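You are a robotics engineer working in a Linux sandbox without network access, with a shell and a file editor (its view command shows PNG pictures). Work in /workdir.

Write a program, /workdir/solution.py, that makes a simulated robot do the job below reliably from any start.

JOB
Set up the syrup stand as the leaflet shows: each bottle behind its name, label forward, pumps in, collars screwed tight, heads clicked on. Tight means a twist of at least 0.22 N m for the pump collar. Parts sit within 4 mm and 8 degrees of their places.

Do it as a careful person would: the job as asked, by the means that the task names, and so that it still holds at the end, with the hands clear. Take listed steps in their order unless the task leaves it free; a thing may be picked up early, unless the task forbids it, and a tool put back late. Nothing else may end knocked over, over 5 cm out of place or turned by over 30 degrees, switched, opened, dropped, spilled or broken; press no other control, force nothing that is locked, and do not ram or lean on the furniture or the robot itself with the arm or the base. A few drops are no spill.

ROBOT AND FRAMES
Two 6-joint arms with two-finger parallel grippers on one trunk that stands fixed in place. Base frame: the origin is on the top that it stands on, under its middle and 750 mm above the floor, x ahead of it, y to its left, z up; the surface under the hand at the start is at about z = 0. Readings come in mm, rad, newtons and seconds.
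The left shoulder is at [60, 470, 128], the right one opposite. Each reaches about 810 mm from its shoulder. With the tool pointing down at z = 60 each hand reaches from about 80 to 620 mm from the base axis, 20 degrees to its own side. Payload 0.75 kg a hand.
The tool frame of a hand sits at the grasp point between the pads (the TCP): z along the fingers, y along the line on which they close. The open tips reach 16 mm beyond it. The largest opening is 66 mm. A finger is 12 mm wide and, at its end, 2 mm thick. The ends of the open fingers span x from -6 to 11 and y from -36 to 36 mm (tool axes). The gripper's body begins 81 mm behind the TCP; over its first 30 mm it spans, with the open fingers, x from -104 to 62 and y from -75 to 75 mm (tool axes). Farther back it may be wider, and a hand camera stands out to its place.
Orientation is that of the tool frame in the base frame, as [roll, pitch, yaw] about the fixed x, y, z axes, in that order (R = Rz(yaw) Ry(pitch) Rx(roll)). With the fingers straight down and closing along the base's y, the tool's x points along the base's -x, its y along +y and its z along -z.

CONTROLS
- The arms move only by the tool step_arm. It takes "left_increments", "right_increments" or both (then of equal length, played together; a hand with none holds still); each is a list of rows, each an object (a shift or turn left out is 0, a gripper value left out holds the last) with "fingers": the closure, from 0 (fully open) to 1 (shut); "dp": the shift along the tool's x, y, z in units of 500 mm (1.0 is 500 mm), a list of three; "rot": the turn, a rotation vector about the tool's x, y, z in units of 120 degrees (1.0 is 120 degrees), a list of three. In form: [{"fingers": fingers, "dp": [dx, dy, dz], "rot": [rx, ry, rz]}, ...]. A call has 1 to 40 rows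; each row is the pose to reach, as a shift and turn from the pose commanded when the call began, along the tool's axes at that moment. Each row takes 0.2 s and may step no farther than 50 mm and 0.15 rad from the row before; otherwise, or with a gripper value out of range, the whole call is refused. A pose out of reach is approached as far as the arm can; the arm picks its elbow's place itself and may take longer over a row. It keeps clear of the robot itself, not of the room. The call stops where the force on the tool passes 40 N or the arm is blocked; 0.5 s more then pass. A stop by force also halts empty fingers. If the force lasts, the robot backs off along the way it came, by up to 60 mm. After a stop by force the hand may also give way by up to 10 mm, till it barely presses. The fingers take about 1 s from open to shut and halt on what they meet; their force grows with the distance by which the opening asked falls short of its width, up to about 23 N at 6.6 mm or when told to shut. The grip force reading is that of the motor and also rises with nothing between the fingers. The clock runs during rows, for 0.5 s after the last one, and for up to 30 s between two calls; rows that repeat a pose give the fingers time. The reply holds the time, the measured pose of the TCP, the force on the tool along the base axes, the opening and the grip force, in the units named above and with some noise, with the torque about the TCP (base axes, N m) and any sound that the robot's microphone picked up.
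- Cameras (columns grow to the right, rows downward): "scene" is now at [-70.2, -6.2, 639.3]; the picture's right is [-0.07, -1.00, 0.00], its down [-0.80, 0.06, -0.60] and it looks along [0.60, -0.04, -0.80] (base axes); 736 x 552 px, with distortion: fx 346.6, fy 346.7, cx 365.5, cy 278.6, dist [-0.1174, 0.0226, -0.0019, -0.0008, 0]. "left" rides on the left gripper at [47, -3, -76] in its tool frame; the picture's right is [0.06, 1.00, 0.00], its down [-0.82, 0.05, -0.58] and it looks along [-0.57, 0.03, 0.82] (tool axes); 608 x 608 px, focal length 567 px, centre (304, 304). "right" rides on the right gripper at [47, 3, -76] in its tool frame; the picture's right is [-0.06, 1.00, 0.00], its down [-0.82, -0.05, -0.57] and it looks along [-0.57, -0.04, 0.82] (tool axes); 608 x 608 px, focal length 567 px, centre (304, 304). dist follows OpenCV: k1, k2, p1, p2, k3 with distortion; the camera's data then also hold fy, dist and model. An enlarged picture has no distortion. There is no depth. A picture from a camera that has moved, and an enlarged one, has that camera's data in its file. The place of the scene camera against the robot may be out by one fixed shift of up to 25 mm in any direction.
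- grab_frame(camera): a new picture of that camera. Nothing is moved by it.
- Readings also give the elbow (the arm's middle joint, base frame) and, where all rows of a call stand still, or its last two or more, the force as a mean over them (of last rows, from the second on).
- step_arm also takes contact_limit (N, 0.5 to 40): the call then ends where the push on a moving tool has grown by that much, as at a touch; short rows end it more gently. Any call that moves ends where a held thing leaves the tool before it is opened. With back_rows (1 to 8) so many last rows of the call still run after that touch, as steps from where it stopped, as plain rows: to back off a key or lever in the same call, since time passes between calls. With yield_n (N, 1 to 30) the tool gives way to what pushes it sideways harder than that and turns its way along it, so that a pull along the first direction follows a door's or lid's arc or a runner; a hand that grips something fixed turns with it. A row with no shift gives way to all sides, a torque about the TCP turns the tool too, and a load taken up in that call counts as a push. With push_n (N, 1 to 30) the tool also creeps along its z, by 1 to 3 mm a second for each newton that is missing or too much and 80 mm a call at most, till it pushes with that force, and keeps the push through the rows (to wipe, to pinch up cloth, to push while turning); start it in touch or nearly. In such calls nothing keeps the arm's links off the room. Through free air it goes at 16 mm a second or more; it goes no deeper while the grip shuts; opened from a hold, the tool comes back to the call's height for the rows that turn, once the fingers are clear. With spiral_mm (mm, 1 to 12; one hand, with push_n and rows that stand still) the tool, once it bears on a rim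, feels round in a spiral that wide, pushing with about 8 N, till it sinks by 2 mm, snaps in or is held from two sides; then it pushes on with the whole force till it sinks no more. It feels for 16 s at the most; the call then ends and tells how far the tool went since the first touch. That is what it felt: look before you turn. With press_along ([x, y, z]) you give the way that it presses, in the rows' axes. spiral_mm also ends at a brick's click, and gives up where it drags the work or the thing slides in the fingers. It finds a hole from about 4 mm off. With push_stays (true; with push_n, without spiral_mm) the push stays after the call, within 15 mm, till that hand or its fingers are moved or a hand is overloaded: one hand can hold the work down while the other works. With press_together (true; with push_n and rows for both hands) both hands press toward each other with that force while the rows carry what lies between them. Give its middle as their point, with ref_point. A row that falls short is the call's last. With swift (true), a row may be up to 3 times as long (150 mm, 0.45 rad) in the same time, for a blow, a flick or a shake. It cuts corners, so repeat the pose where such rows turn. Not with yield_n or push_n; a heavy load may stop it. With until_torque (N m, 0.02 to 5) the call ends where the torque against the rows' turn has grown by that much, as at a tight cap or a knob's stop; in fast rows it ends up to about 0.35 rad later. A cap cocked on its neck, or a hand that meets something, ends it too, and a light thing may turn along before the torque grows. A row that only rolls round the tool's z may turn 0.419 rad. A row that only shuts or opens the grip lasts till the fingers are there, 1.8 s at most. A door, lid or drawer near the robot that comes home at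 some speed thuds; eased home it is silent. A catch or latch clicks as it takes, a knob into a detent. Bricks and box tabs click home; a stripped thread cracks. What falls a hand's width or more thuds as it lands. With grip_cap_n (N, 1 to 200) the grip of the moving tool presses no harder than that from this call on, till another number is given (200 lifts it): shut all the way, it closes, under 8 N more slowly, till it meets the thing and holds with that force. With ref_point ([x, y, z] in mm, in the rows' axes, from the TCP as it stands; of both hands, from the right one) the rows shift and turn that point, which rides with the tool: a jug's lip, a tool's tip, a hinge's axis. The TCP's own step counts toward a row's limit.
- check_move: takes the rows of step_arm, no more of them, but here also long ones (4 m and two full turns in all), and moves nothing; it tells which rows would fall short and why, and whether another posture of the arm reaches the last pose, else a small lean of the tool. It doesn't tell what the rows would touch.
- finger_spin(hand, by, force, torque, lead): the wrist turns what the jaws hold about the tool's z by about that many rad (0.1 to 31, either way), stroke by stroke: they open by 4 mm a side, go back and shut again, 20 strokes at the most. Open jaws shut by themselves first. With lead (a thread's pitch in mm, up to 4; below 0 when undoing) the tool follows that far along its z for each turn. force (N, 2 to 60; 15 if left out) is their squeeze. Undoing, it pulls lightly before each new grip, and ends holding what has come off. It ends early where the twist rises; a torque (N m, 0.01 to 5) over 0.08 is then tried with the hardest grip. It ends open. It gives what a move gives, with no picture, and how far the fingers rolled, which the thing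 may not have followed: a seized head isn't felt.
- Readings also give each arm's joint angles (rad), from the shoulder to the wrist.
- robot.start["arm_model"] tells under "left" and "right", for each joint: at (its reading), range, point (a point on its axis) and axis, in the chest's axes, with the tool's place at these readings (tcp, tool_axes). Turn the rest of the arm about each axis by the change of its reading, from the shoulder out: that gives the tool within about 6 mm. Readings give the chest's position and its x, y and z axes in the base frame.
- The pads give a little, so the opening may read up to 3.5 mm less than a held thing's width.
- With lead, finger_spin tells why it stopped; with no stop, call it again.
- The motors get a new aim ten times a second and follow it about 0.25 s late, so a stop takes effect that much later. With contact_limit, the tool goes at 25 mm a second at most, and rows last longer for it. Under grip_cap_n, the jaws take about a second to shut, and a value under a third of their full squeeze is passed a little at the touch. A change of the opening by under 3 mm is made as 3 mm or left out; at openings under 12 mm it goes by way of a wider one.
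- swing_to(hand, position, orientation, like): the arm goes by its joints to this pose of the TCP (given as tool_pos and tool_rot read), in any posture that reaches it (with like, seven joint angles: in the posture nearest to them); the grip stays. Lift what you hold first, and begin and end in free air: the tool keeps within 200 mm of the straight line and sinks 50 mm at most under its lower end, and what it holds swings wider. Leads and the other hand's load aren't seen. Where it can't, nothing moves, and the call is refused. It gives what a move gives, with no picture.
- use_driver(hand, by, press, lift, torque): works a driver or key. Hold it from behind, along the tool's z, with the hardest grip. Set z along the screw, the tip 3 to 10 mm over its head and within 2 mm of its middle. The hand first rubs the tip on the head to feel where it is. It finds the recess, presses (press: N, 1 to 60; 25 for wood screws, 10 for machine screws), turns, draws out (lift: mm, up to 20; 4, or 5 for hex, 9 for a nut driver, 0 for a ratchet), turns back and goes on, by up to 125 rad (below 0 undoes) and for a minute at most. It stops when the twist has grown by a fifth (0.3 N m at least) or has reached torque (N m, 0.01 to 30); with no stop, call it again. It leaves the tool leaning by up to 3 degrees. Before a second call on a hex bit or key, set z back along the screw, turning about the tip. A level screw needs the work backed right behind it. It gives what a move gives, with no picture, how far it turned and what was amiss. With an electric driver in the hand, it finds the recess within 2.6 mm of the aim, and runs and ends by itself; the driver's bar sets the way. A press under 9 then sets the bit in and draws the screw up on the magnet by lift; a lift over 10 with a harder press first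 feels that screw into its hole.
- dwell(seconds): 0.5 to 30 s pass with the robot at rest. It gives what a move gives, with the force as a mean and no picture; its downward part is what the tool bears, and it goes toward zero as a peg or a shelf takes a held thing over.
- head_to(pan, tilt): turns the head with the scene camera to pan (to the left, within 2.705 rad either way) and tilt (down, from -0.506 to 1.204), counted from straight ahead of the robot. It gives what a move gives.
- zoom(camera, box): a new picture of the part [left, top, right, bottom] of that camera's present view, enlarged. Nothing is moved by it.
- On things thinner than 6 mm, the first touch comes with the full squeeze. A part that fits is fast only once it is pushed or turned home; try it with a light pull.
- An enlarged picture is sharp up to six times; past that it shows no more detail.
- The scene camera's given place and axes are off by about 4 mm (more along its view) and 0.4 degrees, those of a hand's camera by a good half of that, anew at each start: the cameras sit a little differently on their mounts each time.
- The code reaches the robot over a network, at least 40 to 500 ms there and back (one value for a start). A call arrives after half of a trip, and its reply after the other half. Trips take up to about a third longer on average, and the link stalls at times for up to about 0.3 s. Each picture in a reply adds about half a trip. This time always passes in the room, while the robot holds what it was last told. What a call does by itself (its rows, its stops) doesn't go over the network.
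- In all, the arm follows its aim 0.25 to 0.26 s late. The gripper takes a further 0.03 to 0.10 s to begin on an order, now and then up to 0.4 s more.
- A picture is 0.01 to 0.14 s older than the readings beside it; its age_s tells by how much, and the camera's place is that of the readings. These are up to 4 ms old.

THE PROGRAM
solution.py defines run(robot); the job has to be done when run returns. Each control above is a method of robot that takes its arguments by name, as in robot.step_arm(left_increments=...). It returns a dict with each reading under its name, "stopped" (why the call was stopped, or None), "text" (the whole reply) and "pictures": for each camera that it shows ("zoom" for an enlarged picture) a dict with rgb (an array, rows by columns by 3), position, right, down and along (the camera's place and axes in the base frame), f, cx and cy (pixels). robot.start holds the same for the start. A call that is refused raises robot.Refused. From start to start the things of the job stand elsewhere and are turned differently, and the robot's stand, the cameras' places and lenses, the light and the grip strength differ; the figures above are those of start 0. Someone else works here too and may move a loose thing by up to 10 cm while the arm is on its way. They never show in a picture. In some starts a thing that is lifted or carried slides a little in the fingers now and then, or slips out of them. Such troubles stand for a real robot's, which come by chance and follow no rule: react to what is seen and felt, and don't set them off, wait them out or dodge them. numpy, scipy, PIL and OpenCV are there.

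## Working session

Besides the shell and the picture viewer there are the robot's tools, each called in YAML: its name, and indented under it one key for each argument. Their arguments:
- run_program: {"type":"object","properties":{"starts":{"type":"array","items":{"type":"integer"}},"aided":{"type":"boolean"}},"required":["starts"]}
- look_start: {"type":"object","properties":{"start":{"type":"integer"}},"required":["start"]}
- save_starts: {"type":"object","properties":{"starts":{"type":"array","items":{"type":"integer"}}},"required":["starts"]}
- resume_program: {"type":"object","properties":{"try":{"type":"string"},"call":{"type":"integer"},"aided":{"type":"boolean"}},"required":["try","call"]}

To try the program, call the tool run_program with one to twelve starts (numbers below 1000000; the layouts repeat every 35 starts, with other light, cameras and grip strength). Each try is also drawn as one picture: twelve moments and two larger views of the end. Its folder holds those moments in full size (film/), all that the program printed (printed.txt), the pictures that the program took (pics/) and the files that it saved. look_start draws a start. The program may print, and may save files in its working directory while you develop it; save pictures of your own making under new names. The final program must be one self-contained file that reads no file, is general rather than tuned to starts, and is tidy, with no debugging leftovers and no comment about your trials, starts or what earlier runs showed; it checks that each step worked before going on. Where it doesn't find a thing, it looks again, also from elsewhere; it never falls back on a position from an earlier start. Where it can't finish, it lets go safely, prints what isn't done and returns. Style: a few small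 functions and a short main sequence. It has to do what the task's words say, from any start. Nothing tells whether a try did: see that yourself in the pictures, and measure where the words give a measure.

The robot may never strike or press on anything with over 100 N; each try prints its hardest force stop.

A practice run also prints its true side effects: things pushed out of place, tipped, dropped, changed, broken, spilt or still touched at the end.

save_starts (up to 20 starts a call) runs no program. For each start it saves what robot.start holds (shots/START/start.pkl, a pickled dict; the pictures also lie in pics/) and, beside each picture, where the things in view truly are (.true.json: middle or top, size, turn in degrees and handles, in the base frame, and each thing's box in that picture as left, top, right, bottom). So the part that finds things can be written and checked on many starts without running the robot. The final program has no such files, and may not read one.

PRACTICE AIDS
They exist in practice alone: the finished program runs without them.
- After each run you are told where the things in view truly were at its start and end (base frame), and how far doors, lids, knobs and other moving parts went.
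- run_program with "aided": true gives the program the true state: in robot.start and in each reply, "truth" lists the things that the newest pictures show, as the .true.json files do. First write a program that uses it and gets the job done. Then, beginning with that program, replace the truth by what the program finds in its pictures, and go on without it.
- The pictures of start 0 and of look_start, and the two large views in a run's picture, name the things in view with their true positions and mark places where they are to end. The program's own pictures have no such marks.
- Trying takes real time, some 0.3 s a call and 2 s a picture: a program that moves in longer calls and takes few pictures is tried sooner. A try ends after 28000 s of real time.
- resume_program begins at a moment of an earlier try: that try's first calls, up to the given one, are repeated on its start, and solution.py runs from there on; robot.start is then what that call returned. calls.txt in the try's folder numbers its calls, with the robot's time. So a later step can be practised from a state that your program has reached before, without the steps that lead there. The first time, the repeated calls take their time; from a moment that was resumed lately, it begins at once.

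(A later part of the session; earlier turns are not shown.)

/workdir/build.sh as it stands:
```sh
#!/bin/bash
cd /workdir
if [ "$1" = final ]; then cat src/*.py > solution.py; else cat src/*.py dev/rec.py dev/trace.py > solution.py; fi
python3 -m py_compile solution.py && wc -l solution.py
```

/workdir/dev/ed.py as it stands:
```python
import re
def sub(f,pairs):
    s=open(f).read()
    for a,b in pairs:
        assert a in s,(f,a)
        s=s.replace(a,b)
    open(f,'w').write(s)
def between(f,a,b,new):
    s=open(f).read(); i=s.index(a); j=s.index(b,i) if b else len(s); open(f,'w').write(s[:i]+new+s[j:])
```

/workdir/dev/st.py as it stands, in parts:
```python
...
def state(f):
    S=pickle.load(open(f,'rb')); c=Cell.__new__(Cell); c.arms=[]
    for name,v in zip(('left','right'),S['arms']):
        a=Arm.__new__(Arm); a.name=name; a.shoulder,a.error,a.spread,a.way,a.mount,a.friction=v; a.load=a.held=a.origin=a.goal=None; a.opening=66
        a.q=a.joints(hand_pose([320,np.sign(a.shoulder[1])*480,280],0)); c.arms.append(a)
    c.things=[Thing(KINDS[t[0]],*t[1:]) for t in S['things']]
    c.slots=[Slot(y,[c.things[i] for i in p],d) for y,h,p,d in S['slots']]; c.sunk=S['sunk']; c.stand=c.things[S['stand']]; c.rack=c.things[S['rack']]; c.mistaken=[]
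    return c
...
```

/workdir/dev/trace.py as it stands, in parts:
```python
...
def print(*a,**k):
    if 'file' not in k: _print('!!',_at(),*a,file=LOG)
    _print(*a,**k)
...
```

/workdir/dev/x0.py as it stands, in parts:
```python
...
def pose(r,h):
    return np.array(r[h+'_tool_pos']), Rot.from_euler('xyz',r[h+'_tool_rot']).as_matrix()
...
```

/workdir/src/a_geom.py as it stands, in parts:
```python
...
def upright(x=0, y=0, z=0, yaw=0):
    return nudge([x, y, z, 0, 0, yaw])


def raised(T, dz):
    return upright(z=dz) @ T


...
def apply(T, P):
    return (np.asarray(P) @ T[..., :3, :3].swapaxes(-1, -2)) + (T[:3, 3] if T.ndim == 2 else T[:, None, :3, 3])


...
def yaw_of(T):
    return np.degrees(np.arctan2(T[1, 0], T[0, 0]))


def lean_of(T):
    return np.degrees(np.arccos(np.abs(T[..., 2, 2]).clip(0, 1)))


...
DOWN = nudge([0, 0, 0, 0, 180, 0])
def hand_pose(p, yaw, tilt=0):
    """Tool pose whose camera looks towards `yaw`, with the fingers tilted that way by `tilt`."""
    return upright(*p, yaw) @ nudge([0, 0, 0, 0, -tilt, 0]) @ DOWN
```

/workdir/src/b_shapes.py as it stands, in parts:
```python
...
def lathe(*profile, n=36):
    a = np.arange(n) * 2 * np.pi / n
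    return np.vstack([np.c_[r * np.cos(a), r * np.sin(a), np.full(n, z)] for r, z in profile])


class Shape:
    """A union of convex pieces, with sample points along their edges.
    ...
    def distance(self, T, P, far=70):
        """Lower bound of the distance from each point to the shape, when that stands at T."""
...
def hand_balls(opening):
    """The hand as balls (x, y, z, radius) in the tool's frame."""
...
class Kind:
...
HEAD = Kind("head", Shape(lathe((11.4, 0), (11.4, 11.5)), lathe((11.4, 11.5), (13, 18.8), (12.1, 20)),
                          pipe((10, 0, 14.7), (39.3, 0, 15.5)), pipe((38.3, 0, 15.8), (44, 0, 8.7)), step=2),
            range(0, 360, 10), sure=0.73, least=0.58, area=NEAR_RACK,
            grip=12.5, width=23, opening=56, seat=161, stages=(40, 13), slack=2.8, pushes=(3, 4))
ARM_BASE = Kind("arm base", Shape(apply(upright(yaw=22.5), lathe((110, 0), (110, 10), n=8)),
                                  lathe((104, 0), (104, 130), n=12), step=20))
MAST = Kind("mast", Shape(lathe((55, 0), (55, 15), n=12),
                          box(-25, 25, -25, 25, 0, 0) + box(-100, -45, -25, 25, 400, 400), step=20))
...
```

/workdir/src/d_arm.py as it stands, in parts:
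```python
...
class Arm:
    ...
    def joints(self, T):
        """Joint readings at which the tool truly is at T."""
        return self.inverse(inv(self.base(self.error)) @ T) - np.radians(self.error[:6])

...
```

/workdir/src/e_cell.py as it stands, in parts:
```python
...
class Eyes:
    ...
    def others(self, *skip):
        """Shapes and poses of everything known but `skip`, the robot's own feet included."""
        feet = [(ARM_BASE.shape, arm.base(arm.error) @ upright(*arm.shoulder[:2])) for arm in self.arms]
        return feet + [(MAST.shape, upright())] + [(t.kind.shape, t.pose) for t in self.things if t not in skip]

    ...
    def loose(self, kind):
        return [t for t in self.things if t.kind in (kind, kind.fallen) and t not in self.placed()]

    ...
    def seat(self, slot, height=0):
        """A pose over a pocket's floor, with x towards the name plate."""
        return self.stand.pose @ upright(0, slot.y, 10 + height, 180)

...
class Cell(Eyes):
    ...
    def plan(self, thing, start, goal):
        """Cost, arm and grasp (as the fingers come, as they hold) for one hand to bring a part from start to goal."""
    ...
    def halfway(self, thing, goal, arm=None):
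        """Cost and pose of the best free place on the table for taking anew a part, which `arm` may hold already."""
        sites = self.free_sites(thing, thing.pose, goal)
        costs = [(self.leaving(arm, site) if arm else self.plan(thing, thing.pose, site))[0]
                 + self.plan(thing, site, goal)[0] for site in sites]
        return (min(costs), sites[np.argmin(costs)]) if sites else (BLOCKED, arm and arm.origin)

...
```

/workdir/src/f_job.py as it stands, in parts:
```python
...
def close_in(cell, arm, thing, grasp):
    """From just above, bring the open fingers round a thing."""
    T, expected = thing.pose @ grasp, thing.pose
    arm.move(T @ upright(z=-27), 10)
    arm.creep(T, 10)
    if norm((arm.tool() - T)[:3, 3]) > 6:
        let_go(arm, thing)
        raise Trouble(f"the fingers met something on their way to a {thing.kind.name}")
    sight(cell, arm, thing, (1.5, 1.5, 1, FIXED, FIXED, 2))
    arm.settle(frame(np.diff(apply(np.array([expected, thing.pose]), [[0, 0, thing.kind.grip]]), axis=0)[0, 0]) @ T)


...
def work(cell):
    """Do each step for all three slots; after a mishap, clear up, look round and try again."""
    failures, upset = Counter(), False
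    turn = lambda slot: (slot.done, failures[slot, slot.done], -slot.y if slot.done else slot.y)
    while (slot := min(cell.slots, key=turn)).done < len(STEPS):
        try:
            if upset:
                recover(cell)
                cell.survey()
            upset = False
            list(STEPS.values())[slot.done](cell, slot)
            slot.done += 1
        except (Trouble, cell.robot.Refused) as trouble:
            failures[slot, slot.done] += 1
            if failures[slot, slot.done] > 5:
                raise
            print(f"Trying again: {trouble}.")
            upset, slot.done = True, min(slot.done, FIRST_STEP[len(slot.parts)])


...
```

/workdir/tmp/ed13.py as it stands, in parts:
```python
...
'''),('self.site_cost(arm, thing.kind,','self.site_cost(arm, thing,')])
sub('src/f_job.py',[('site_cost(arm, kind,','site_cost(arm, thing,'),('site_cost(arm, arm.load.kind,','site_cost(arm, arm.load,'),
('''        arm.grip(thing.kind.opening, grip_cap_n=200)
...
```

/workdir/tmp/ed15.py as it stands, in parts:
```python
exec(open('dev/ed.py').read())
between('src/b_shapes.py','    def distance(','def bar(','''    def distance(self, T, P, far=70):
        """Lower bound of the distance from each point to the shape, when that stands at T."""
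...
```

```bash
cd /workdir && grep -n "SNAP" runs/058_start410/log.txt | cut -c1-150; tail -1 runs/058_start410/truth.txt | grep -o "{'name': 'pump head'[^}]*}" ; n=$(grep -n "head on" runs/058_start410/log.txt | head -1 | cut -d: -f1); tail -n +$n runs/058_start410/log.txt | grep -v "find_parts\|track S" | cut -c1-200 | head -120
```

```text
577:      [811 step_arm t=1384] heard: snap SNAP ['heard: snap']
578:     #812 t1385 creep 10 SNAP off [ 0.4  0.9 16.2] z/F 29.9/2 26.3/2 23.9/2 22.2/3 21.7/12 20.9/14 20.0/18 16.1/29 16.2/10 lat 0.4 0.6 0.4 0.5 0.9
585:      [830 step_arm t=1408] heard: snap SNAP ['heard: snap']
586:     #831 t1409 creep 10 SNAP off [ 1.   0.4 16.1] z/F 32.6/2 29.6/2 25.2/3 23.0/5 21.9/10 21.0/15 20.4/21 16.2/23 16.1/8 lat 1.0 1.0 0.9 0.8 1.1
593:      [847 step_arm t=1429] heard: snap SNAP ['heard: snap']
594:     #848 t1430 creep 8 SNAP off [ 0.  -0.2 17. ] z/F 33.3/0 30.4/1 27.5/1 22.4/7 21.6/12 20.6/18 17.3/16 17.0/4 lat 0.6 0.3 0.5 0.2 0.2
{'name': 'pump head', 'centre': [246.0, -215.0, 177.0], 'size': [26.0, 59.0, 20.0], 'yaw': -90.0, 'tilt': 1, 'foot_top_z': [167.0, 187.0]}
{'name': 'pump head', 'centre': [247.0, -130.0, 176.0], 'size': [26.0, 59.0, 20.0], 'yaw': -90.0, 'tilt': 0, 'foot_top_z': [166.0, 186.0]}
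{'name': 'pump head', 'centre': [247.0, -45.0, 176.0], 'size': [26.0, 59.0, 20.0], 'yaw': -90.0, 'tilt': 0, 'foot_top_z': [166.0, 186.0]}
== #551 t856 head on 85
   #551 t856 PICK head (252.6 -349.6 -0.3 yaw -0 lean 0.0) cost 23
   #553 t866 travel right (252.6 -349.6 65.2 yaw 180 tilt 0)
    #554 t866 sight H o180_head (244.7 -339.9 -0.2 yaw -13 lean 0.0) moved [-7.9  9.8  0.1] [ -0.   -0.  -12.5] sup 0.30 ERR [-80.6 -42.6  -0.2] yaw 7 TILT 0
    #556 t868 sight H o181_head (244.2 -346.3 1.4 yaw 1 lean 0.0) moved [-8.4  3.3  1.8] [-0.  -0.   1.5] sup 0.29 ERR [60.3 67.   1.4] yaw 113 TILT 0
!! #556 t868 Trying again: a head is not where it should be.
#564 t883 FOUND head [('(327.0 -294.3 0.2 yaw -18 lean 0.0)', 0.82, 0)]
== #564 t883 head on 0
   #564 t883 PICK head (162.2 -338.3 0.1 yaw 169 lean 0.0) cost 70
   #566 t904 travel right (171.0 -335.3 65.5 yaw 19 tilt 10)
    #567 t904 sight H o183_head (162.1 -338.6 -0.2 yaw 170 lean 0.0) moved [-0.  -0.3 -0.3] [-0.   0.   1.1] sup 0.94 ERR [ 1.5 -0.8 -0.2] yaw 1 TILT 0
      [571 step_arm t=910] right hand out of reach, approached as far as the arm can: row 2 (row 2: the arm would meet the robot's body; short by 6.0 mm and 0.0 rad)  
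     #571 t910 creep 3  off [1.6 1.1 6.6] z/F 17.0/4 8.5/3 6.6/5 lat 3.3 2.0 2.0
!! #573 t913 Trying again: the fingers met something on their way to a head.
== #580 t922 head on -85
   #580 t922 PICK head (208.8 -397.8 -0.3 yaw -116 lean 0.0) cost 76
   #582 t932 travel right (212.8 -389.4 65.0 yaw 64 tilt 10)
    #583 t932 sight H o185_head (208.8 -397.5 -0.5 yaw -112 lean 0.0) moved [-0.   0.3 -0.2] [0.  0.  3.8] sup 0.93 ERR [ 2.2  0.1 -0.5] yaw 0 TILT 0
      [585 step_arm t=935] right hand out of reach, approached as far as the arm can: row 1 (row 1: the arm would meet the robot's body; short by 5.0 mm and 0.0 rad)  
      [586 step_arm t=936] right hand out of reach, approached as far as the arm can: row 2 (row 2: the arm would meet the robot's body; short by 8.0 mm and 0.0 rad)  
      [587 step_arm t=937] right hand out of reach, approached as far as the arm can: row 2 (row 2: the arm would meet the robot's body; short by 7.0 mm and 0.0 rad)  
     #587 t937 creep 3  off [ 1.2  4.5 27.7] z/F 27.9/3 27.8/4 27.7/3 lat 4.9 4.7 4.6
!! #589 t940 Trying again: the fingers met something on their way to a head.
== #596 t950 head on 85
   halfway 57.93 (130.0 -120.0 0.0 yaw 0 lean 0.0)
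   #596 t950 PICK head (208.8 -397.5 -0.5 yaw -112 lean 0.0) cost 32
   #598 t975 travel right (209.7 -370.0 59.6 yaw -92 tilt 30)
    #599 t975 sight H o187_head (206.9 -396.8 -1.2 yaw -112 lean 0.0) moved [-1.9  0.6 -0.7] [-0.   0.  -0.5] sup 0.75 ERR [ 0.2  0.8 -1.2] yaw -0 TILT 0
      [601 step_arm t=978] right hand out of reach, approached as far as the arm can: row 2 (row 2: the arm would meet the robot's body; short by 4.0 mm and 0.0 rad)  
      [602 step_arm t=979] right hand out of reach, approached as far as the arm can: row 2 (row 2: the arm would meet the robot's body; short by 9.0 mm and 0.0 rad)  
      [603 step_arm t=980] right hand out of reach, approached as far as the arm can: row 2 (row 2: the arm would meet the robot's body; short by 9.0 mm and 0.0 rad)  
     #603 t980 creep 3  off [ 0.8 10.2 19.4] z/F 19.7/4 19.5/3 19.4/3 lat 10.4 10.3 10.2
!! #605 t983 Trying again: the fingers met something on their way to a head.
== #612 t995 head on 0
   halfway 63.94 (170.0 -260.0 0.0 yaw 0 lean 0.0)
   #612 t995 PICK head (206.9 -396.8 -1.2 yaw -112 lean 0.0) cost 55
   #614 t1018 travel right (221.6 -385.5 62.4 yaw 38 tilt 20)
    #615 t1018 sight H o189_head (208.3 -397.8 -0.6 yaw -112 lean 0.0) moved [ 1.5 -0.9  0.5] [ 0.  -0.   0.7] sup 0.96 ERR [ 1.8 -0.2 -0.6] yaw 0 TILT 0
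     #619 t1023 creep 3  off [-0.4 -0.2 -0.1] z/F 17.0/4 8.7/4 -0.1/4 lat 6.9 4.2 0.4
    #620 t1023 sight H o190_head (208.5 -397.8 -0.3 yaw -112 lean 0.0) moved [ 0.1 -0.1  0.4] [ 0.  -0.  -0.3] sup 0.91 ERR [ 1.9 -0.2 -0.3] yaw -0 TILT 0
     #620 t1023 settle 0 [-0.1 -0.5 -0.3]
    #623 t1027 gauge H o191_head (210.5 -398.2 41.2 yaw -113 lean 0.7) moved [ 0.  -0.4  0.1] [ 0.2 -0.5 -0.4] sup 0.93 ERR [ 1.6 -0.5  0.2] yaw -1 TILT 1
    #623 t1027 gauge H o192_head (210.6 -398.5 41.2 yaw -113 lean 1.4) moved [ 0.1 -0.6  0.1] [ 0.8 -1.2 -0.5] sup 0.93 ERR [ 1.6 -0.6  0.4] yaw -1 TILT 1
   #623 t1027 PICKED head right open 23.5 grip pt [-0.1 -0.2  8.9]
   halfway 8.59 (170.0 -260.0 0.0 yaw 0 lean 0.0)
   #624 t1043 travel right (167.4 -258.7 60.9 yaw 151 tilt 20)
    #625 t1043 gauge H o193_head (168.3 -259.4 38.3 yaw 0 lean 0.8) moved [-0.   0.   0.3] [0.1 0.  0.2] sup 0.86 ERR [1.5 0.7 0.1] yaw -1 TILT 2
    #625 t1043 gauge H o194_head (168.3 -259.3 38.4 yaw 0 lean 0.8) moved [-0.   0.1  0.4] [ 0.3 -0.   0.1] sup 0.87 ERR [1.5 0.7 0.2] yaw -1 TILT 2
    #628 t1047 gauge H o195_head (171.2 -259.5 11.4 yaw -0 lean 0.3) moved [ 0.1 -0.   0.2] [ 0.1 -0.  -0. ] sup 0.86 ERR [1.3 0.5 0.3] yaw -0 TILT 1
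    #628 t1047 gauge H o196_head (171.2 -259.3 11.4 yaw -0 lean 0.3) moved [0.  0.1 0.2] [ 0.5  0.  -0.1] sup 0.85 ERR [1.3 0.5 0.3] yaw -0 TILT 1
     #630 t1050 settle 2 [ 0.4 -0.1 -1.2]
     #637 t1056 creep 7  off [0.8 0.9 6.2] z/F 13.7/2 12.5/4 9.1/4 6.8/5 4.7/5 3.8/12 6.2/-5 lat 0.4 0.2 0.5 0.9 1.2
    #638 t1056 gauge H o197_head (172.2 -257.8 2.2 yaw 0 lean 0.6) moved [0.1 0.  0.1] [ 0.1 -0.3  0.2] sup 0.89 ERR [1.3 1.1 0.2] yaw 0 TILT 1
    #638 t1056 gauge H o198_head (172.4 -257.9 2.2 yaw 0 lean 0.8) moved [0.2 0.  0. ] [-0.  -0.8  0.1] sup 0.90 ERR [1.3 1.  0.3] yaw 0 TILT 1
   #641 t1062 PICK head (170.0 -260.0 0.0 yaw 0 lean 0.0) cost 5
   #643 t1070 travel right (170.0 -260.0 65.5 yaw -170 tilt 0)
    #644 t1070 sight H o199_head (171.6 -258.5 -0.1 yaw 0 lean 0.0) moved [ 1.6  1.5 -0.1] [ 0.  -0.   0.3] sup 0.89 ERR [ 0.7  0.5 -0.1] yaw 0 TILT 0
     #648 t1076 creep 3  off [0.5 0.3 0. ] z/F 17.5/4 9.5/4 0.0/4 lat 1.0 0.5 0.6
    #649 t1076 sight H o200_head (171.8 -258.1 -0.0 yaw 0 lean 0.0) moved [0.2 0.4 0.1] [ 0.  -0.   0.2] sup 0.80 ERR [ 0.8  0.9 -0. ] yaw 0 TILT 0
     #651 t1079 settle 2 [-0.2  0.4 -1.4]
    #654 t1082 gauge H o201_head (171.7 -257.4 40.8 yaw -2 lean 0.5) moved [-1.8 -0.2 -0.4] [ 0.1 -0.4 -2. ] sup 0.84 ERR [ 0.7  1.  -0.1] yaw 0 TILT 0
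    #654 t1082 gauge H o202_head (171.7 -257.4 40.7 yaw -2 lean 0.6) moved [-1.8 -0.2 -0.4] [ 0.1 -0.5 -2. ] sup 0.85 ERR [ 0.7  1.  -0.1] yaw 0 TILT 0
   #654 t1082 PICKED head right open 22.9 grip pt [-1.8 -0.1  7. ]
   #656 t1094 travel right (283.8 -111.3 230.4 yaw 12 tilt 1)
    #658 t1094 gauge H o204_head (285.6 -111.9 210.8 yaw -180 lean 0.2) moved [-0.1 -0.   0.3] [-0.   0.2 -0.1] sup 0.84 ERR [-0.4 -1.1  0.8] yaw 0 TILT 1
    #658 t1094 gauge H o205_head (285.6 -111.9 210.8 yaw -180 lean 0.2) moved [-0.1 -0.   0.3] [-0.   0.3 -0.1] sup 0.82 ERR [-0.4 -1.1  0.8] yaw 0 TILT 1
    #658 t1094 take_aim H o206_collar (269.7 -112.8 131.5 yaw 0 lean 0.0) moved [-1.  -0.4  0. ] [0. 0. 0.] sup 0.86 ERR [ 0.3 -0.9  1. ] yaw 0 TILT 0
    #661 t1098 gauge H o207_head (270.4 -112.9 183.8 yaw -180 lean 0.5) moved [0.  0.  0.2] [-0.   0.2 -0. ] sup 0.80 ERR [ 0.4 -1.   0.7] yaw 1 TILT 1
    #661 t1098 gauge H o208_head (270.4 -112.9 183.8 yaw -180 lean 0.6) moved [0.  0.  0.2] [-0.1  0.3 -0. ] sup 0.80 ERR [ 0.4 -1.   0.6] yaw 1 TILT 1
     #661 t1098 settle 0 [ 0.5 -0.1 -0.2]
     #668 t1106 creep 7  off [-0.4  0.9  4.7] z/F 15.4/2 13.2/4 8.8/2 6.6/4 5.1/7 4.7/8 4.7/1 lat 0.6 0.5 0.6 0.7 1.0
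    #669 t1106 gauge H o209_head (269.8 -112.1 173.3 yaw -179 lean 0.3) moved [-0.   0.1  1.8] [-0.1  0.   0.1] sup 0.80 ERR [-0.1 -0.5  0.3] yaw 1 TILT 0
    #669 t1106 gauge H o210_head (269.7 -112.2 173.4 yaw -179 lean 0.3) moved [-0.1  0.   2. ] [-0.1 -0.   0.1] sup 0.79 ERR [-0.2 -0.5  0.4] yaw 1 TILT 0
    #673 t1111 sight H o211_head (270.1 -112.2 172.4 yaw -180 lean 0.2) moved [0.3 0.6 1.4] [-0.2  0.1  0.2] sup 0.86 ERR [ 0.2 -0.5 -0.6] yaw 0 TILT 0
    #673 t1111 sight H o212_head (269.9 -112.2 173.1 yaw -179 lean 0.4) moved [0.1 0.6 2. ] [-0.4 -0.   0.2] sup 0.92 ERR [-0.  -0.5  0.1] yaw 1 TILT 0
== #673 t1111 head on -85
   halfway 54.46 (250.0 -300.0 0.0 yaw 90 lean 0.0)
   #673 t1111 PICK head (162.1 -338.6 -0.2 yaw 170 lean 0.0) cost 47
   #676 t1138 travel right (189.6 -338.7 60.0 yaw 180 tilt 30)
    #677 t1138 sight H o213_head (162.7 -337.4 -0.2 yaw 169 lean 0.0) moved [ 0.6  1.3 -0. ] [-0.   0.  -0.6] sup 0.75 ERR [ 2.1  0.6 -0.2] yaw 0 TILT 0
     #681 t1144 creep 3  off [ 0.4 -0.3  0.7] z/F 16.6/1 7.8/5 0.7/3 lat 9.3 4.9 0.5
    #682 t1144 sight H o214_head (162.6 -337.3 -0.4 yaw 170 lean 0.0) moved [-0.2  0.1 -0.2] [-0.   0.   0.3] sup 0.72 ERR [ 1.9  0.6 -0.4] yaw 1 TILT 0
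     #683 t1146 settle 1 [-1.1  0.3  0.3]
    #686 t1149 gauge H o215_head (163.8 -336.1 39.3 yaw 171 lean 0.5) moved [-0.9  0.   0.3] [0.1 0.7 1.2] sup 0.68 ERR [ 2.1  0.5 -0.8] yaw -0 TILT 0
    #686 t1149 gauge H o216_head (163.8 -336.1 39.3 yaw 171 lean 0.6) moved [-0.9 -0.   0.2] [0.2 0.8 1.3] sup 0.72 ERR [ 2.   0.5 -0.9] yaw -0 TILT 0
   #686 t1149 PICKED head right open 24.0 grip pt [-0.1 -0.1 10. ]
   halfway 7.2 (250.0 -300.0 0.0 yaw 90 lean 0.0)
   #687 t1162 travel right (250.6 -305.1 61.1 yaw 99 tilt 30)
    #688 t1162 gauge H o217_head (249.0 -302.4 40.4 yaw 88 lean 2.4) moved [ 1.  -0.2  0.7] [-2.2 -0.4 -2.3] sup 0.65 ERR [ 1.9 -1.1 -0.5] yaw -0 TILT 3
    #688 t1162 gauge H o218_head (249.2 -302.4 40.4 yaw 87 lean 3.3) moved [ 1.1 -0.2  0.7] [-3.1 -0.6 -2.8] sup 0.72 ERR [ 2.  -1.1 -0.4] yaw -1 TILT 3
    #691 t1166 gauge H o219_head (251.4 -298.9 12.7 yaw 91 lean 0.3) moved [ 0. -0.  0.] [-0.2 -0.3  1. ] sup 0.67 ERR [ 1.6 -0.5 -0.3] yaw 0 TILT 0
    #691 t1166 gauge H o220_head (251.4 -298.9 12.7 yaw 91 lean 0.3) moved [ 0.  -0.   0.1] [-0.1 -0.3  1.1] sup 0.68 ERR [ 1.6 -0.5 -0.2] yaw 0 TILT 0
     #693 t1169 settle 2 [-0.3  0.8 -1. ]
     #700 t1176 creep 7  off [0.5 0.2 7.4] z/F 14.3/3 12.1/5 8.5/4 6.8/4 5.6/3 4.0/15 7.4/-5 lat 0.6 0.2 0.2 0.8 0.6
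    #701 t1176 gauge H o221_head (252.1 -299.8 3.4 yaw 90 lean 0.6) moved [ 0.1 -0.4  0.2] [ 0.   0.7 -0.4] sup 0.67 ERR [ 1.8 -1.3  0.3] yaw -0 TILT 0
    #701 t1176 gauge H o222_head (252.2 -299.9 3.4 yaw 90 lean 0.7) moved [ 0.1 -0.5  0.2] [-0.   0.8 -0.3] sup 0.67 ERR [ 1.8 -1.4  0.3] yaw -0 TILT 0
   #704 t1182 PICK head (250.0 -300.0 0.0 yaw 90 lean 0.0) cost 3
   #707 t1196 travel right (250.0 -300.0 65.5 yaw -70 tilt 0)
    #708 t1196 sight H o223_head (251.3 -299.6 0.3 yaw 89 lean 0.0) moved [1.3 0.4 0.3] [ 0.  -0.  -0.7] sup 0.89 ERR [ 0.1 -0.2  0.3] yaw 0 TILT 0
     #712 t1202 creep 3  off [ 0.1 -0.2  0.8] z/F 16.2/4 8.8/4 0.8/4 lat 1.4 1.1 0.3
    #713 t1202 sight H o224_head (251.0 -299.6 0.4 yaw 89 lean 0.0) moved [-0.2 -0.   0.1] [ 0.  -0.   0.2] sup 0.81 ERR [-0.2 -0.2  0.4] yaw 0 TILT 0
     #713 t1202 settle 0 [0.1 0.8 0.6]
    #716 t1206 gauge H o225_head (251.7 -298.9 40.6 yaw 89 lean 1.1) moved [ 0.1 -0.6  0.5] [-0.1 -0.4 -0.3] sup 0.72 ERR [ 0.4 -0.7 -0.1] yaw 1 TILT 1
    #716 t1206 gauge H o226_head (251.7 -298.9 40.7 yaw 89 lean 1.3) moved [ 0.2 -0.5  0.5] [-0.1 -0.5 -0.2] sup 0.73 ERR [ 0.4 -0.7  0. ] yaw 1 TILT 1
   #716 t1206 PICKED head right open 23.3 grip pt [-1.3 -0.1  8.2]
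   #717 t1213 travel right (282.9 -194.0 231.7 yaw 20 tilt 1)
    #719 t1213 gauge H o228_head (286.9 -195.8 209.6 yaw -180 lean 0.4) moved [-0.2 -0.   0.6] [-0.1  0.2  0.1] sup 0.82 ERR [ 0.  -1.   0.6] yaw 1 TILT 0
    #719 t1213 gauge H o229_head (286.9 -195.8 209.6 yaw -180 lean 0.3) moved [-0.2 -0.   0.6] [-0.1  0.2  0.1] sup 0.83 ERR [-0.  -1.   0.6] yaw 1 TILT 0
    #719 t1213 take_aim H o230_collar (269.8 -197.8 131.4 yaw 10 lean 0.0) moved [-0.6 -0.2 -0.1] [ 0. -0.  0.] sup 0.92 ERR [ 0.4 -0.9  0.9] yaw 0 TILT 0
    #722 t1218 gauge H o231_head (268.6 -197.6 186.5 yaw -178 lean 1.7) moved [-0.4  0.2  0.8] [-1.6  0.1  1.6] sup 0.74 ERR [ 0.6 -1.6  0.5] yaw 0 TILT 3
    #722 t1218 gauge H o232_head (268.4 -197.2 186.6 yaw -178 lean 3.2) moved [-0.6  0.7  1. ] [-3.1 -0.2  1.9] sup 0.81 ERR [ 0.5 -1.5  0.7] yaw 0 TILT 3
     #725 t1222 settle 3 [-0.6  0.5 -1.2]
     #731 t1228 creep 6  off [-0.9  0.4  5.8] z/F 14.4/0 12.4/-0 10.2/0 7.1/6 5.9/10 5.8/1 lat 0.8 0.7 0.8 1.0 1.0
    #732 t1228 gauge H o233_head (269.1 -197.9 172.5 yaw -180 lean 0.6) moved [-0.  -0.1 -0.1] [ 0.5 -0.4 -0. ] sup 0.84 ERR [ 0.2 -0.9  0.6] yaw 0 TILT 1
    #732 t1228 gauge H o234_head (269.1 -197.9 172.5 yaw -180 lean 0.7) moved [-0.  -0.2 -0.1] [ 0.6 -0.4 -0.1] sup 0.79 ERR [ 0.2 -0.9  0.6] yaw 0 TILT 1
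    #736 t1234 sight H o235_head (269.3 -197.8 171.9 yaw -180 lean 0.8) moved [-0.5 -0.1  1. ] [ 0.5 -0.6 -0.2] sup 0.86 ERR [ 0.5 -0.9  0.1] yaw 0 TILT 1
    #736 t1234 sight H o236_head (269.1 -197.8 172.3 yaw -180 lean 0.9) moved [-0.7 -0.1  1.4] [ 0.5 -0.7 -0.2] sup 0.90 ERR [ 0.3 -0.9  0.5] yaw 0 TILT 1
== #736 t1234 head on 85
   halfway 120.27 (370.0 -100.0 0.0 yaw 90 lean 0.0)
   #736 t1234 PICK head (327.0 -294.3 0.2 yaw -18 lean 0.0) cost 70
```

```bash
cd /workdir && cat dev/st.py; grep -c "robot's body" runs/0[3-5]*/log.txt | grep -v ":0" | tr '\n' ' '; cat > tmp/guard.py <<'E'
import sys; sys.path.insert(0,'dev')
from st import *
import glob
c=state(sorted(glob.glob('runs/058_start410/state*.pkl'))[-7])
arm=c.arms[1]
def rep(p,yaw,tilt,back,op=56):
    T=hand_pose(p,yaw,0) 
    for sg in (1,-1):
        T=hand_pose(p,yaw,sg*tilt)@upright(z=45-back)
        b=hand_balls(op); P=apply(T,b[:,:3])
        s,B=c.others()[1]
        g=s.distance(B,P)-b[:,3]
        print(p,yaw,sg*tilt,'tcp',T[:3,3].round(0),'gap %.1f'%g.min(),'ball',b[g.argmin()],'at',P[g.argmin()].round(0),'r %.0f'%norm(P[g.argmin()][:2]-B[:2,3]),'q',arm.joints(T).round(2))
rep((171.0,-335.3,65.5),19,10,6.6)
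rep((212.8,-389.4,65),64,10,27.7)
rep((209.7,-370,59.6),-92,30,22)
print('ok')
rep((221.6,-385.5,62.4),38,20,0)
rep((189.6,-338.7,60),180,30,0)
E
python3 tmp/guard.py
```

```text
import glob,pickle,sys,time,types
exec(''.join(open(f).read() for f in sorted(glob.glob('src/*.py'))))
np.set_printoptions(suppress=True,precision=1,linewidth=200)
KINDS={k.name:k for k in (FALLEN,STAND,RACK,LEAFLET,BOTTLE,PUMP,COLLAR,HEAD,ARM_BASE,MAST)}
def state(f):
    S=pickle.load(open(f,'rb')); c=Cell.__new__(Cell); c.arms=[]
    for name,v in zip(('left','right'),S['arms']):
        a=Arm.__new__(Arm); a.name=name; a.shoulder,a.error,a.spread,a.way,a.mount,a.friction=v; a.load=a.held=a.origin=a.goal=None; a.opening=66
        a.q=a.joints(hand_pose([320,np.sign(a.shoulder[1])*480,280],0)); c.arms.append(a)
    c.things=[Thing(KINDS[t[0]],*t[1:]) for t in S['things']]
    c.slots=[Slot(y,[c.things[i] for i in p],d) for y,h,p,d in S['slots']]; c.sunk=S['sunk']; c.stand=c.things[S['stand']]; c.rack=c.things[S['rack']]; c.mistaken=[]
    return c
def gaps(c,arm,poses):
    balls=hand_balls(arm.opening); out=[]
    for B in (balls,np.pad(apply(arm.held, arm.load.kind.shape.sparse), ((0, 0), (0, 1)))) if arm.load else (balls,):
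        out.append((c.gaps(apply(poses,B[:,:3]),arm.load)-B[:,3]).min(1))
    return np.array(out).T


runs/033_start155/log.txt:1 runs/035_start186/log.txt:2 runs/036_start200/log.txt:5 runs/041_start235/log.txt:5 runs/049_start243/log.txt:5 runs/050_start243/log.txt:1 runs/056_start330/log.txt:2 runs/058_start410/log.txt:7 (171.0, -335.3, 65.5) 19 10 tcp [ 177. -333.   28.] gap -4.2 ball [ 48.   0. -84.  18.] at [ 119. -353.  102.] r 118 q [ 0.9 -0.5  2.8 -0.1  0.8  0.7]
(171.0, -335.3, 65.5) 19 -10 tcp [ 165. -337.   28.] gap 10.1 ball [ 48.   0. -84.  18.] at [ 134. -348.  119.] r 130 q [ 0.7 -0.3  2.6  0.1  1.   0.3]
(212.8, -389.4, 65) 64 10 tcp [ 214. -387.   48.] gap -6.9 ball [ 12.  58. -88.  20.] at [ 150. -386.  133.] r 114 q [ 0.2 -0.5  2.7  0.2  0.9 -1. ]
(212.8, -389.4, 65) 64 -10 tcp [ 211. -392.   48.] gap 7.9 ball [ 48.   0. -84.  18.] at [ 197. -421.  139.] r 143 q [ 0.5 -0.3  2.6 -0.1  1.1 -0.6]
(209.7, -370, 59.6) -92 30 tcp [ 209. -381.   40.] gap 22.9 ball [-12. -58. -88.  20.] at [ 153. -346.  122.] r 143 q [ 0.8 -0.1  2.5 -0.3  1.2  2.6]
(209.7, -370, 59.6) -92 -30 tcp [ 210. -359.   40.] gap -24.7 ball [-12. -58. -88.  20.] at [ 150. -411.  110.] r 102 q [-0.  -0.4  2.8  0.7  0.9  1.1]
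ok
(221.6, -385.5, 62.4) 38 20 tcp [ 234. -376.   20.] gap -12.4 ball [ 48.   0. -84.  18.] at [ 176. -421.   83.] r 122 q [ 0.3 -0.5  2.8  0.3  0.5 -0.6]
(221.6, -385.5, 62.4) 38 -20 tcp [ 209. -395.   20.] gap 14.2 ball [ 48.   0. -84.  18.] at [ 197. -405.  115.] r 147 q [ 0.5 -0.1  2.5 -0.1  1.1 -0.2]
(189.6, -338.7, 60) 180 30 tcp [ 167. -339.   21.] gap 17.5 ball [ -96.   10. -111.   19.] at [ 139. -349.  165.] r 133 q [ 0.5 -0.   2.5  0.3  1.2 -2.8]
(189.6, -338.7, 60) 180 -30 tcp [ 212. -339.   21.] gap -24.9 ball [ -78.   10. -119.   19.] at [  85. -349.   85.] r 109 q [ 1.1 -0.4  2.9 -0.9  0.7 -1.3]
```

```bash
cd /workdir && cat dev/resume.py; grep -rn "check_move" old/*/*.py old/*.py tmp/*.py 2>/dev/null | head -5 | cut -c1-200; grep -h "robot's body" runs/0[3-5]*/log.txt | cut -c1-190 | head -30
```

```text
"""usage: resume.py runs/xxx call  -> builds solution.py that goes on from that call"""
import sys,base64,glob
s=''.join(open(f).read() for f in sorted(glob.glob('src/*.py'))+['dev/rec.py','dev/trace.py'])
b=base64.b64encode(open('%s/state%04d.pkl'%(sys.argv[1],int(sys.argv[2])),'rb').read()).decode()
s+='''
import base64,types
def _run(robot):
    S=pickle.loads(base64.b64decode(%r)); robot.n=%d
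    c=Cell.__new__(Cell); c.robot=robot; c.arms=[]; r=robot.dwell(seconds=0.5)
    for name,v in zip(('left','right'),S['arms']):
        a=Arm.__new__(Arm); a.robot,a.name=robot,name; a.shoulder,a.error,a.spread,a.way,a.mount,a.friction=v; a.load=a.held=a.origin=a.goal=None; a.read(r); c.arms.append(a)
    K={k.name:k for k in _KINDS}; c.things=[Thing(K[t[0]],*t[1:]) for t in S['things']]
    c.slots=[Slot(y,[c.things[i] for i in p],d) for y,h,p,d in S['slots']]; c.sunk=S['sunk']; c.stand=c.things[S['stand']]; c.rack=c.things[S['rack']]; c.mistaken=[]; _OFF[0]=S['off']
    v=View.__new__(View); v.f,v.centre,v.pose,sh=S['scene']; v.rgb=np.zeros(sh,np.uint8); v.fingers=[]; c.scene=v
    _go(c)
def _go(c):
    work(c); c.park()
'''%(b,int(sys.argv[2]))
if len(sys.argv)>3: s+=open(sys.argv[3]).read()
open('solution.py','w').write(s)
      [104 step_arm t=266] right hand out of reach, approached as far as the arm can: row 1 (row 1: the arm would meet the robot's body; short by 5.0 mm and 0.0 rad)  
      [561 step_arm t=1012] right hand out of reach, approached as far as the arm can: row 2 (row 2: the arm would meet the robot's body; short by 8.0 mm and 0.0 rad)  
      [562 step_arm t=1014] right hand out of reach, approached as far as the arm can: row 2 (row 2: the arm would meet the robot's body; short by 8.0 mm and 0.0 rad)  
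      [574 step_arm t=1126] right hand out of reach, approached as far as the arm can: row 2 (row 2: the arm would meet the robot's body; short by 5.0 mm and 0.0 rad)  
      [575 step_arm t=1127] right hand out of reach, approached as far as the arm can: row 1 (row 1: the arm would meet the robot's body; short by 3.0 mm and 0.0 rad)  
      [586 step_arm t=1151] right hand out of reach, approached as far as the arm can: row 1 (row 1: the arm would meet the robot's body; short by 3.0 mm and 0.0 rad)  
      [587 step_arm t=1153] right hand out of reach, approached as far as the arm can: row 1 (row 1: the arm would meet the robot's body; short by 4.0 mm and 0.0 rad)  
      [588 step_arm t=1154] right hand out of reach, approached as far as the arm can: row 1 (row 1: the arm would meet the robot's body; short by 3.0 mm and 0.0 rad)  
      [586 step_arm t=930] right hand out of reach, approached as far as the arm can: row 1 (row 1: the arm would meet the robot's body; short by 4.0 mm and 0.0 rad)  
      [587 step_arm t=931] right hand out of reach, approached as far as the arm can: row 1 (row 1: the arm would meet the robot's body; short by 4.0 mm and 0.0 rad)  
      [598 step_arm t=952] right hand out of reach, approached as far as the arm can: row 1 (row 1: the arm would meet the robot's body; short by 5.0 mm and 0.0 rad)  
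      [599 step_arm t=953] right hand out of reach, approached as far as the arm can: row 1 (row 1: the arm would meet the robot's body; short by 4.0 mm and 0.0 rad)  
      [600 step_arm t=954] right hand out of reach, approached as far as the arm can: row 2 (row 2: the arm would meet the robot's body; short by 7.0 mm and 0.0 rad)  
      [561 step_arm t=892] right hand out of reach, approached as far as the arm can: row 2 (row 2: the arm would meet the robot's body; short by 6.0 mm and 0.0 rad)  
      [565 step_arm t=897] right hand out of reach, approached as far as the arm can: row 5 (row 5: the arm would meet the robot's body; short by 5.0 mm and 0.0 rad)  
      [566 step_arm t=898] right hand out of reach, approached as far as the arm can: row 1 (row 1: the arm would meet the robot's body; short by 3.0 mm and 0.0 rad)  
      [567 step_arm t=899] right hand out of reach, approached as far as the arm can: row 2 (row 2: the arm would meet the robot's body; short by 6.0 mm and 0.0 rad)  
      [591 step_arm t=944] right hand out of reach, approached as far as the arm can: row 3 (row 3: the arm would meet the robot's body; short by 10.0 mm and 0.0 rad)  
      [561 step_arm t=892] right hand out of reach, approached as far as the arm can: row 2 (row 2: the arm would meet the robot's body; short by 6.0 mm and 0.0 rad)  
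      [627 step_arm t=1206] right hand out of reach, approached as far as the arm can: row 1 (row 1: the arm would meet the robot's body; short by 3.0 mm and 0.0 rad)  
      [628 step_arm t=1207] right hand out of reach, approached as far as the arm can: row 1 (row 1: the arm would meet the robot's body; short by 5.0 mm and 0.0 rad)  
      [571 step_arm t=910] right hand out of reach, approached as far as the arm can: row 2 (row 2: the arm would meet the robot's body; short by 6.0 mm and 0.0 rad)  
      [585 step_arm t=935] right hand out of reach, approached as far as the arm can: row 1 (row 1: the arm would meet the robot's body; short by 5.0 mm and 0.0 rad)  
      [586 step_arm t=936] right hand out of reach, approached as far as the arm can: row 2 (row 2: the arm would meet the robot's body; short by 8.0 mm and 0.0 rad)  
      [587 step_arm t=937] right hand out of reach, approached as far as the arm can: row 2 (row 2: the arm would meet the robot's body; short by 7.0 mm and 0.0 rad)  
      [601 step_arm t=978] right hand out of reach, approached as far as the arm can: row 2 (row 2: the arm would meet the robot's body; short by 4.0 mm and 0.0 rad)  
      [602 step_arm t=979] right hand out of reach, approached as far as the arm can: row 2 (row 2: the arm would meet the robot's body; short by 9.0 mm and 0.0 rad)  
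      [603 step_arm t=980] right hand out of reach, approached as far as the arm can: row 2 (row 2: the arm would meet the robot's body; short by 9.0 mm and 0.0 rad)  
```

```bash
cd /workdir && ls runs/058_start410/state05* runs/058_start410/state06* && cat > tmp/x_check.py <<'E'
def _go(c):
    arm=c.arms[1]
    for p,yaw,tilt in (((171.0,-335.3,65.5),19,-10),((212.8,-389.4,65),64,-10),((209.7,-370,59.6),-92,30),((221.6,-385.5,62.4),38,-20),((189.6,-338.7,60),180,30),((300,-200,65),0,0)):
        H=hand_pose(p,yaw,tilt); T=H@upright(z=45)
        for path in (T[None],np.array([raised(H,150),H,T])):
            rows,_=arm.rows(path)
            try:
                r=c.robot.check_move(right_increments=rows)
                print(p,yaw,len(rows),[k for k in r],r['stopped'],r['text'][:330])
            except Exception as e: print(p,'REF',e)
E
python3 dev/resume.py runs/058_start410 564 tmp/x_check.py
```

```text
runs/058_start410/state0509.pkl
runs/058_start410/state0551.pkl
runs/058_start410/state0564.pkl
runs/058_start410/state0580.pkl
runs/058_start410/state0596.pkl
runs/058_start410/state0612.pkl
runs/058_start410/state0673.pkl
```

resume_program:
  try: "058_start410"
  call: 564
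  aided: true

```text
start 410: the program ran to its end; ended at 886 s after 13 calls; force stops 0; side effects: none; picture: runs/059_start410/film.png
truly, at the start (base frame, mm): vanilla syrup middle [247.0, 154.0, 66.0], turned -94.0 degrees; dip pump middle [383.0, -305.0, 82.0], turned -90.0 degrees; cherry syrup middle [373.0, 107.0, 66.0], turned 34.0 degrees; dip pump middle [383.0, -360.0, 82.0], turned -90.0 degrees; mint syrup middle [282.0, 67.0, 66.0], turned -96.0 degrees; dip pump middle [383.0, -415.0, 82.0], turned -90.0 degrees; pump collar middle [163.0, -223.0, 10.0], turned -84.0 degrees; pump head middle [138.0, -353.0, 10.0], turned -101.0 degrees; pump collar middle [157.0, -286.0, 10.0], turned -113.0 degrees; pump head middle [194.0, -431.0, 10.0], turned -22.0 degrees; pump collar middle [271.0, -306.0, 10.0], turned -107.0 degrees; pump head middle [261.0, -368.0, 10.0], turned 88.0 degrees; mill case middle [313.0, 560.0, 53.0], turned -90.0 degrees; thumb nut middle [263.0, 420.0, 9.0], turned -90.0 degrees; domed thumb nut middle [333.0, 420.0, 10.0], turned -90.0 degrees; thumb nut middle [198.0, 420.0, 9.0], turned -90.0 degrees
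truly, at the end (base frame, mm): vanilla syrup middle [263.0, -45.0, 76.0], turned -93.0 degrees; dip pump middle [262.0, -215.0, 100.0], turned -72.0 degrees; cherry syrup middle [263.0, -130.0, 76.0], turned -93.0 degrees; dip pump middle [263.0, -130.0, 100.0], turned 16.0 degrees; mint syrup middle [263.0, -215.0, 76.0], turned -93.0 degrees; dip pump middle [263.0, -45.0, 100.0], turned 38.0 degrees; pump collar middle [263.0, -130.0, 140.0], turned -92.0 degrees; pump head middle [138.0, -353.0, 10.0], turned -101.0 degrees; pump collar middle [263.0, -45.0, 140.0], turned -124.0 degrees; pump head middle [194.0, -431.0, 10.0], turned -22.0 degrees; pump collar middle [263.0, -215.0, 140.0], turned -121.0 degrees; pump head middle [335.0, -319.0, 10.0], turned 70.0 degrees; mill case middle [313.0, 560.0, 53.0], turned -90.0 degrees; domed thumb nut middle [333.0, 420.0, 10.0], turned -90.0 degrees; thumb nut middle [263.0, 420.0, 9.0], turned -90.0 degrees; thumb nut middle [198.0, 420.0, 9.0], turned -90.0 degrees
sture reaches the last pose from here; it does with the tool turned by [-0.244, -0.087, 0.052] rad about the base axes)
(212.8, -389.4, 65) 64 1 ['stopped', 'text', 'right hand would fall short', 'truth', 'pictures'] None right hand would fall short: row 1 (row 1: the arm would meet the robot's body; short by 18.0 mm and 0.07 rad; no clear posture reaches the last pose from here; it does with the tool turned by [-0.227, 0.122, 0.0] rad about the base axes)
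(212.8, -389.4, 65) 64 3 ['stopped', 'text', 'right hand would fall short', 'truth', 'pictures'] None right hand would fall short: row 3 (row 3: the arm would meet the robot's body; short by 21.0 mm and 0.0 rad; no clear posture reaches the last pose from here; it does with the tool turned by [-0.227, 0.122, 0.0] rad about the base axes)
(209.7, -370, 59.6) -92 1 ['stopped', 'text', 'right hand would fall short', 'truth', 'pictures'] None right hand would fall short: row 1 (row 1: the arm would meet the robot's body; short by 23.0 mm and 0.14 rad; no clear posture reaches the last pose from here; it does with the tool turned by [0.017, 0.227, -0.14] rad about the base axes)
(209.7, -370, 59.6) -92 3 ['stopped', 'text', 'right hand would fall short', 'truth', 'pictures'] None right hand would fall short: row 3 (row 3: the arm would meet the robot's body; short by 19.0 mm and 0.0 rad; no clear posture reaches the last pose from here; it does with the tool turned by [0.017, 0.227, -0.14] rad about the base axes)
(221.6, -385.5, 62.4) 38 1 ['stopped', 'text', 'every row is in reach', 'truth', 'pictures'] None every row is in reach
(221.6, -385.5, 62.4) 38 3 ['stopped', 'text', 'every row is in reach', 'truth', 'pictures'] None every row is in reach
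(189.6, -338.7, 60) 180 1 ['stopped', 'text', 'right hand would fall short', 'truth', 'pictures'] None right hand would fall short: row 1 (row 1: joint 6 at its end (1 is at the shoulder); short by 51.0 mm and 0.489 rad; another posture of the arm reaches the last pose)
(189.6, -338.7, 60) 180 3 ['stopped', 'text', 'right hand would fall short', 'truth', 'pictures'] None right hand would fall short: row 1, 2, 3 (row 1: joint 6 at its end (1 is at the shoulder); short by 34.0 mm and 0.506 rad; another posture of the arm reaches the last pose)
(300, -200, 65) 0 1 ['stopped', 'text', 'every row is in reach', 'truth', 'pictures'] None every row is in reach
(300, -200, 65) 0 3 ['stopped', 'text', 'every row is in reach', 'truth', 'pictures'] None every row is in reach
```

```bash
cd /workdir && python3 - <<'E'
import sys; sys.path.insert(0,'dev')
from ed import *
sub('src/b_shapes.py',[('''ARM_BASE = Kind("arm base", Shape(apply(upright(yaw=22.5), lathe((110, 0), (110, 10), n=8)),
                                  lathe((104, 0), (104, 130), n=12), step=20))
''','''ARM_BASE = Kind("arm base", Shape(lathe((111, 0), (111, 134), n=12), step=20))  # with the room kept round it
''')])
sub('src/f_job.py',[('the fingers met something on their way to a {thing.kind.name}','the fingers do not get round a {thing.kind.name}'),('failures[slot, slot.done] > 5','failures[slot, slot.done] > 7')])
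E
cat > tmp/guard2.py <<'E'
import sys; sys.path.insert(0,'dev')
from st import *
c=state('runs/058_start410/state0564.pkl')
for t in c.loose(HEAD):
    g=c.seat(c.slots[1],HEAD.seat)
    cost,arm,come,hold=c.plan(t,t.pose,g); T=t.pose@come
    print(t.pose[:3,3],'cost %.0f'%cost,arm.name,'yaw %.0f tilt %.0f'%(yaw_of(T@DOWN),lean_of(T)),'halfway',c.halfway(t,g)[0])
E
python3 tmp/guard2.py; ./build.sh
```

```text
[ 208.8 -397.8   -0.3] cost 154 right yaw 44 tilt 20 halfway 42.59288646380134
[ 162.2 -338.3    0.1] cost 165 right yaw 9 tilt 20 halfway 28.304442712942656
[ 327.  -294.3    0.2] cost 308 right yaw -18 tilt 10 halfway 75.08395714828221
1562 solution.py
```

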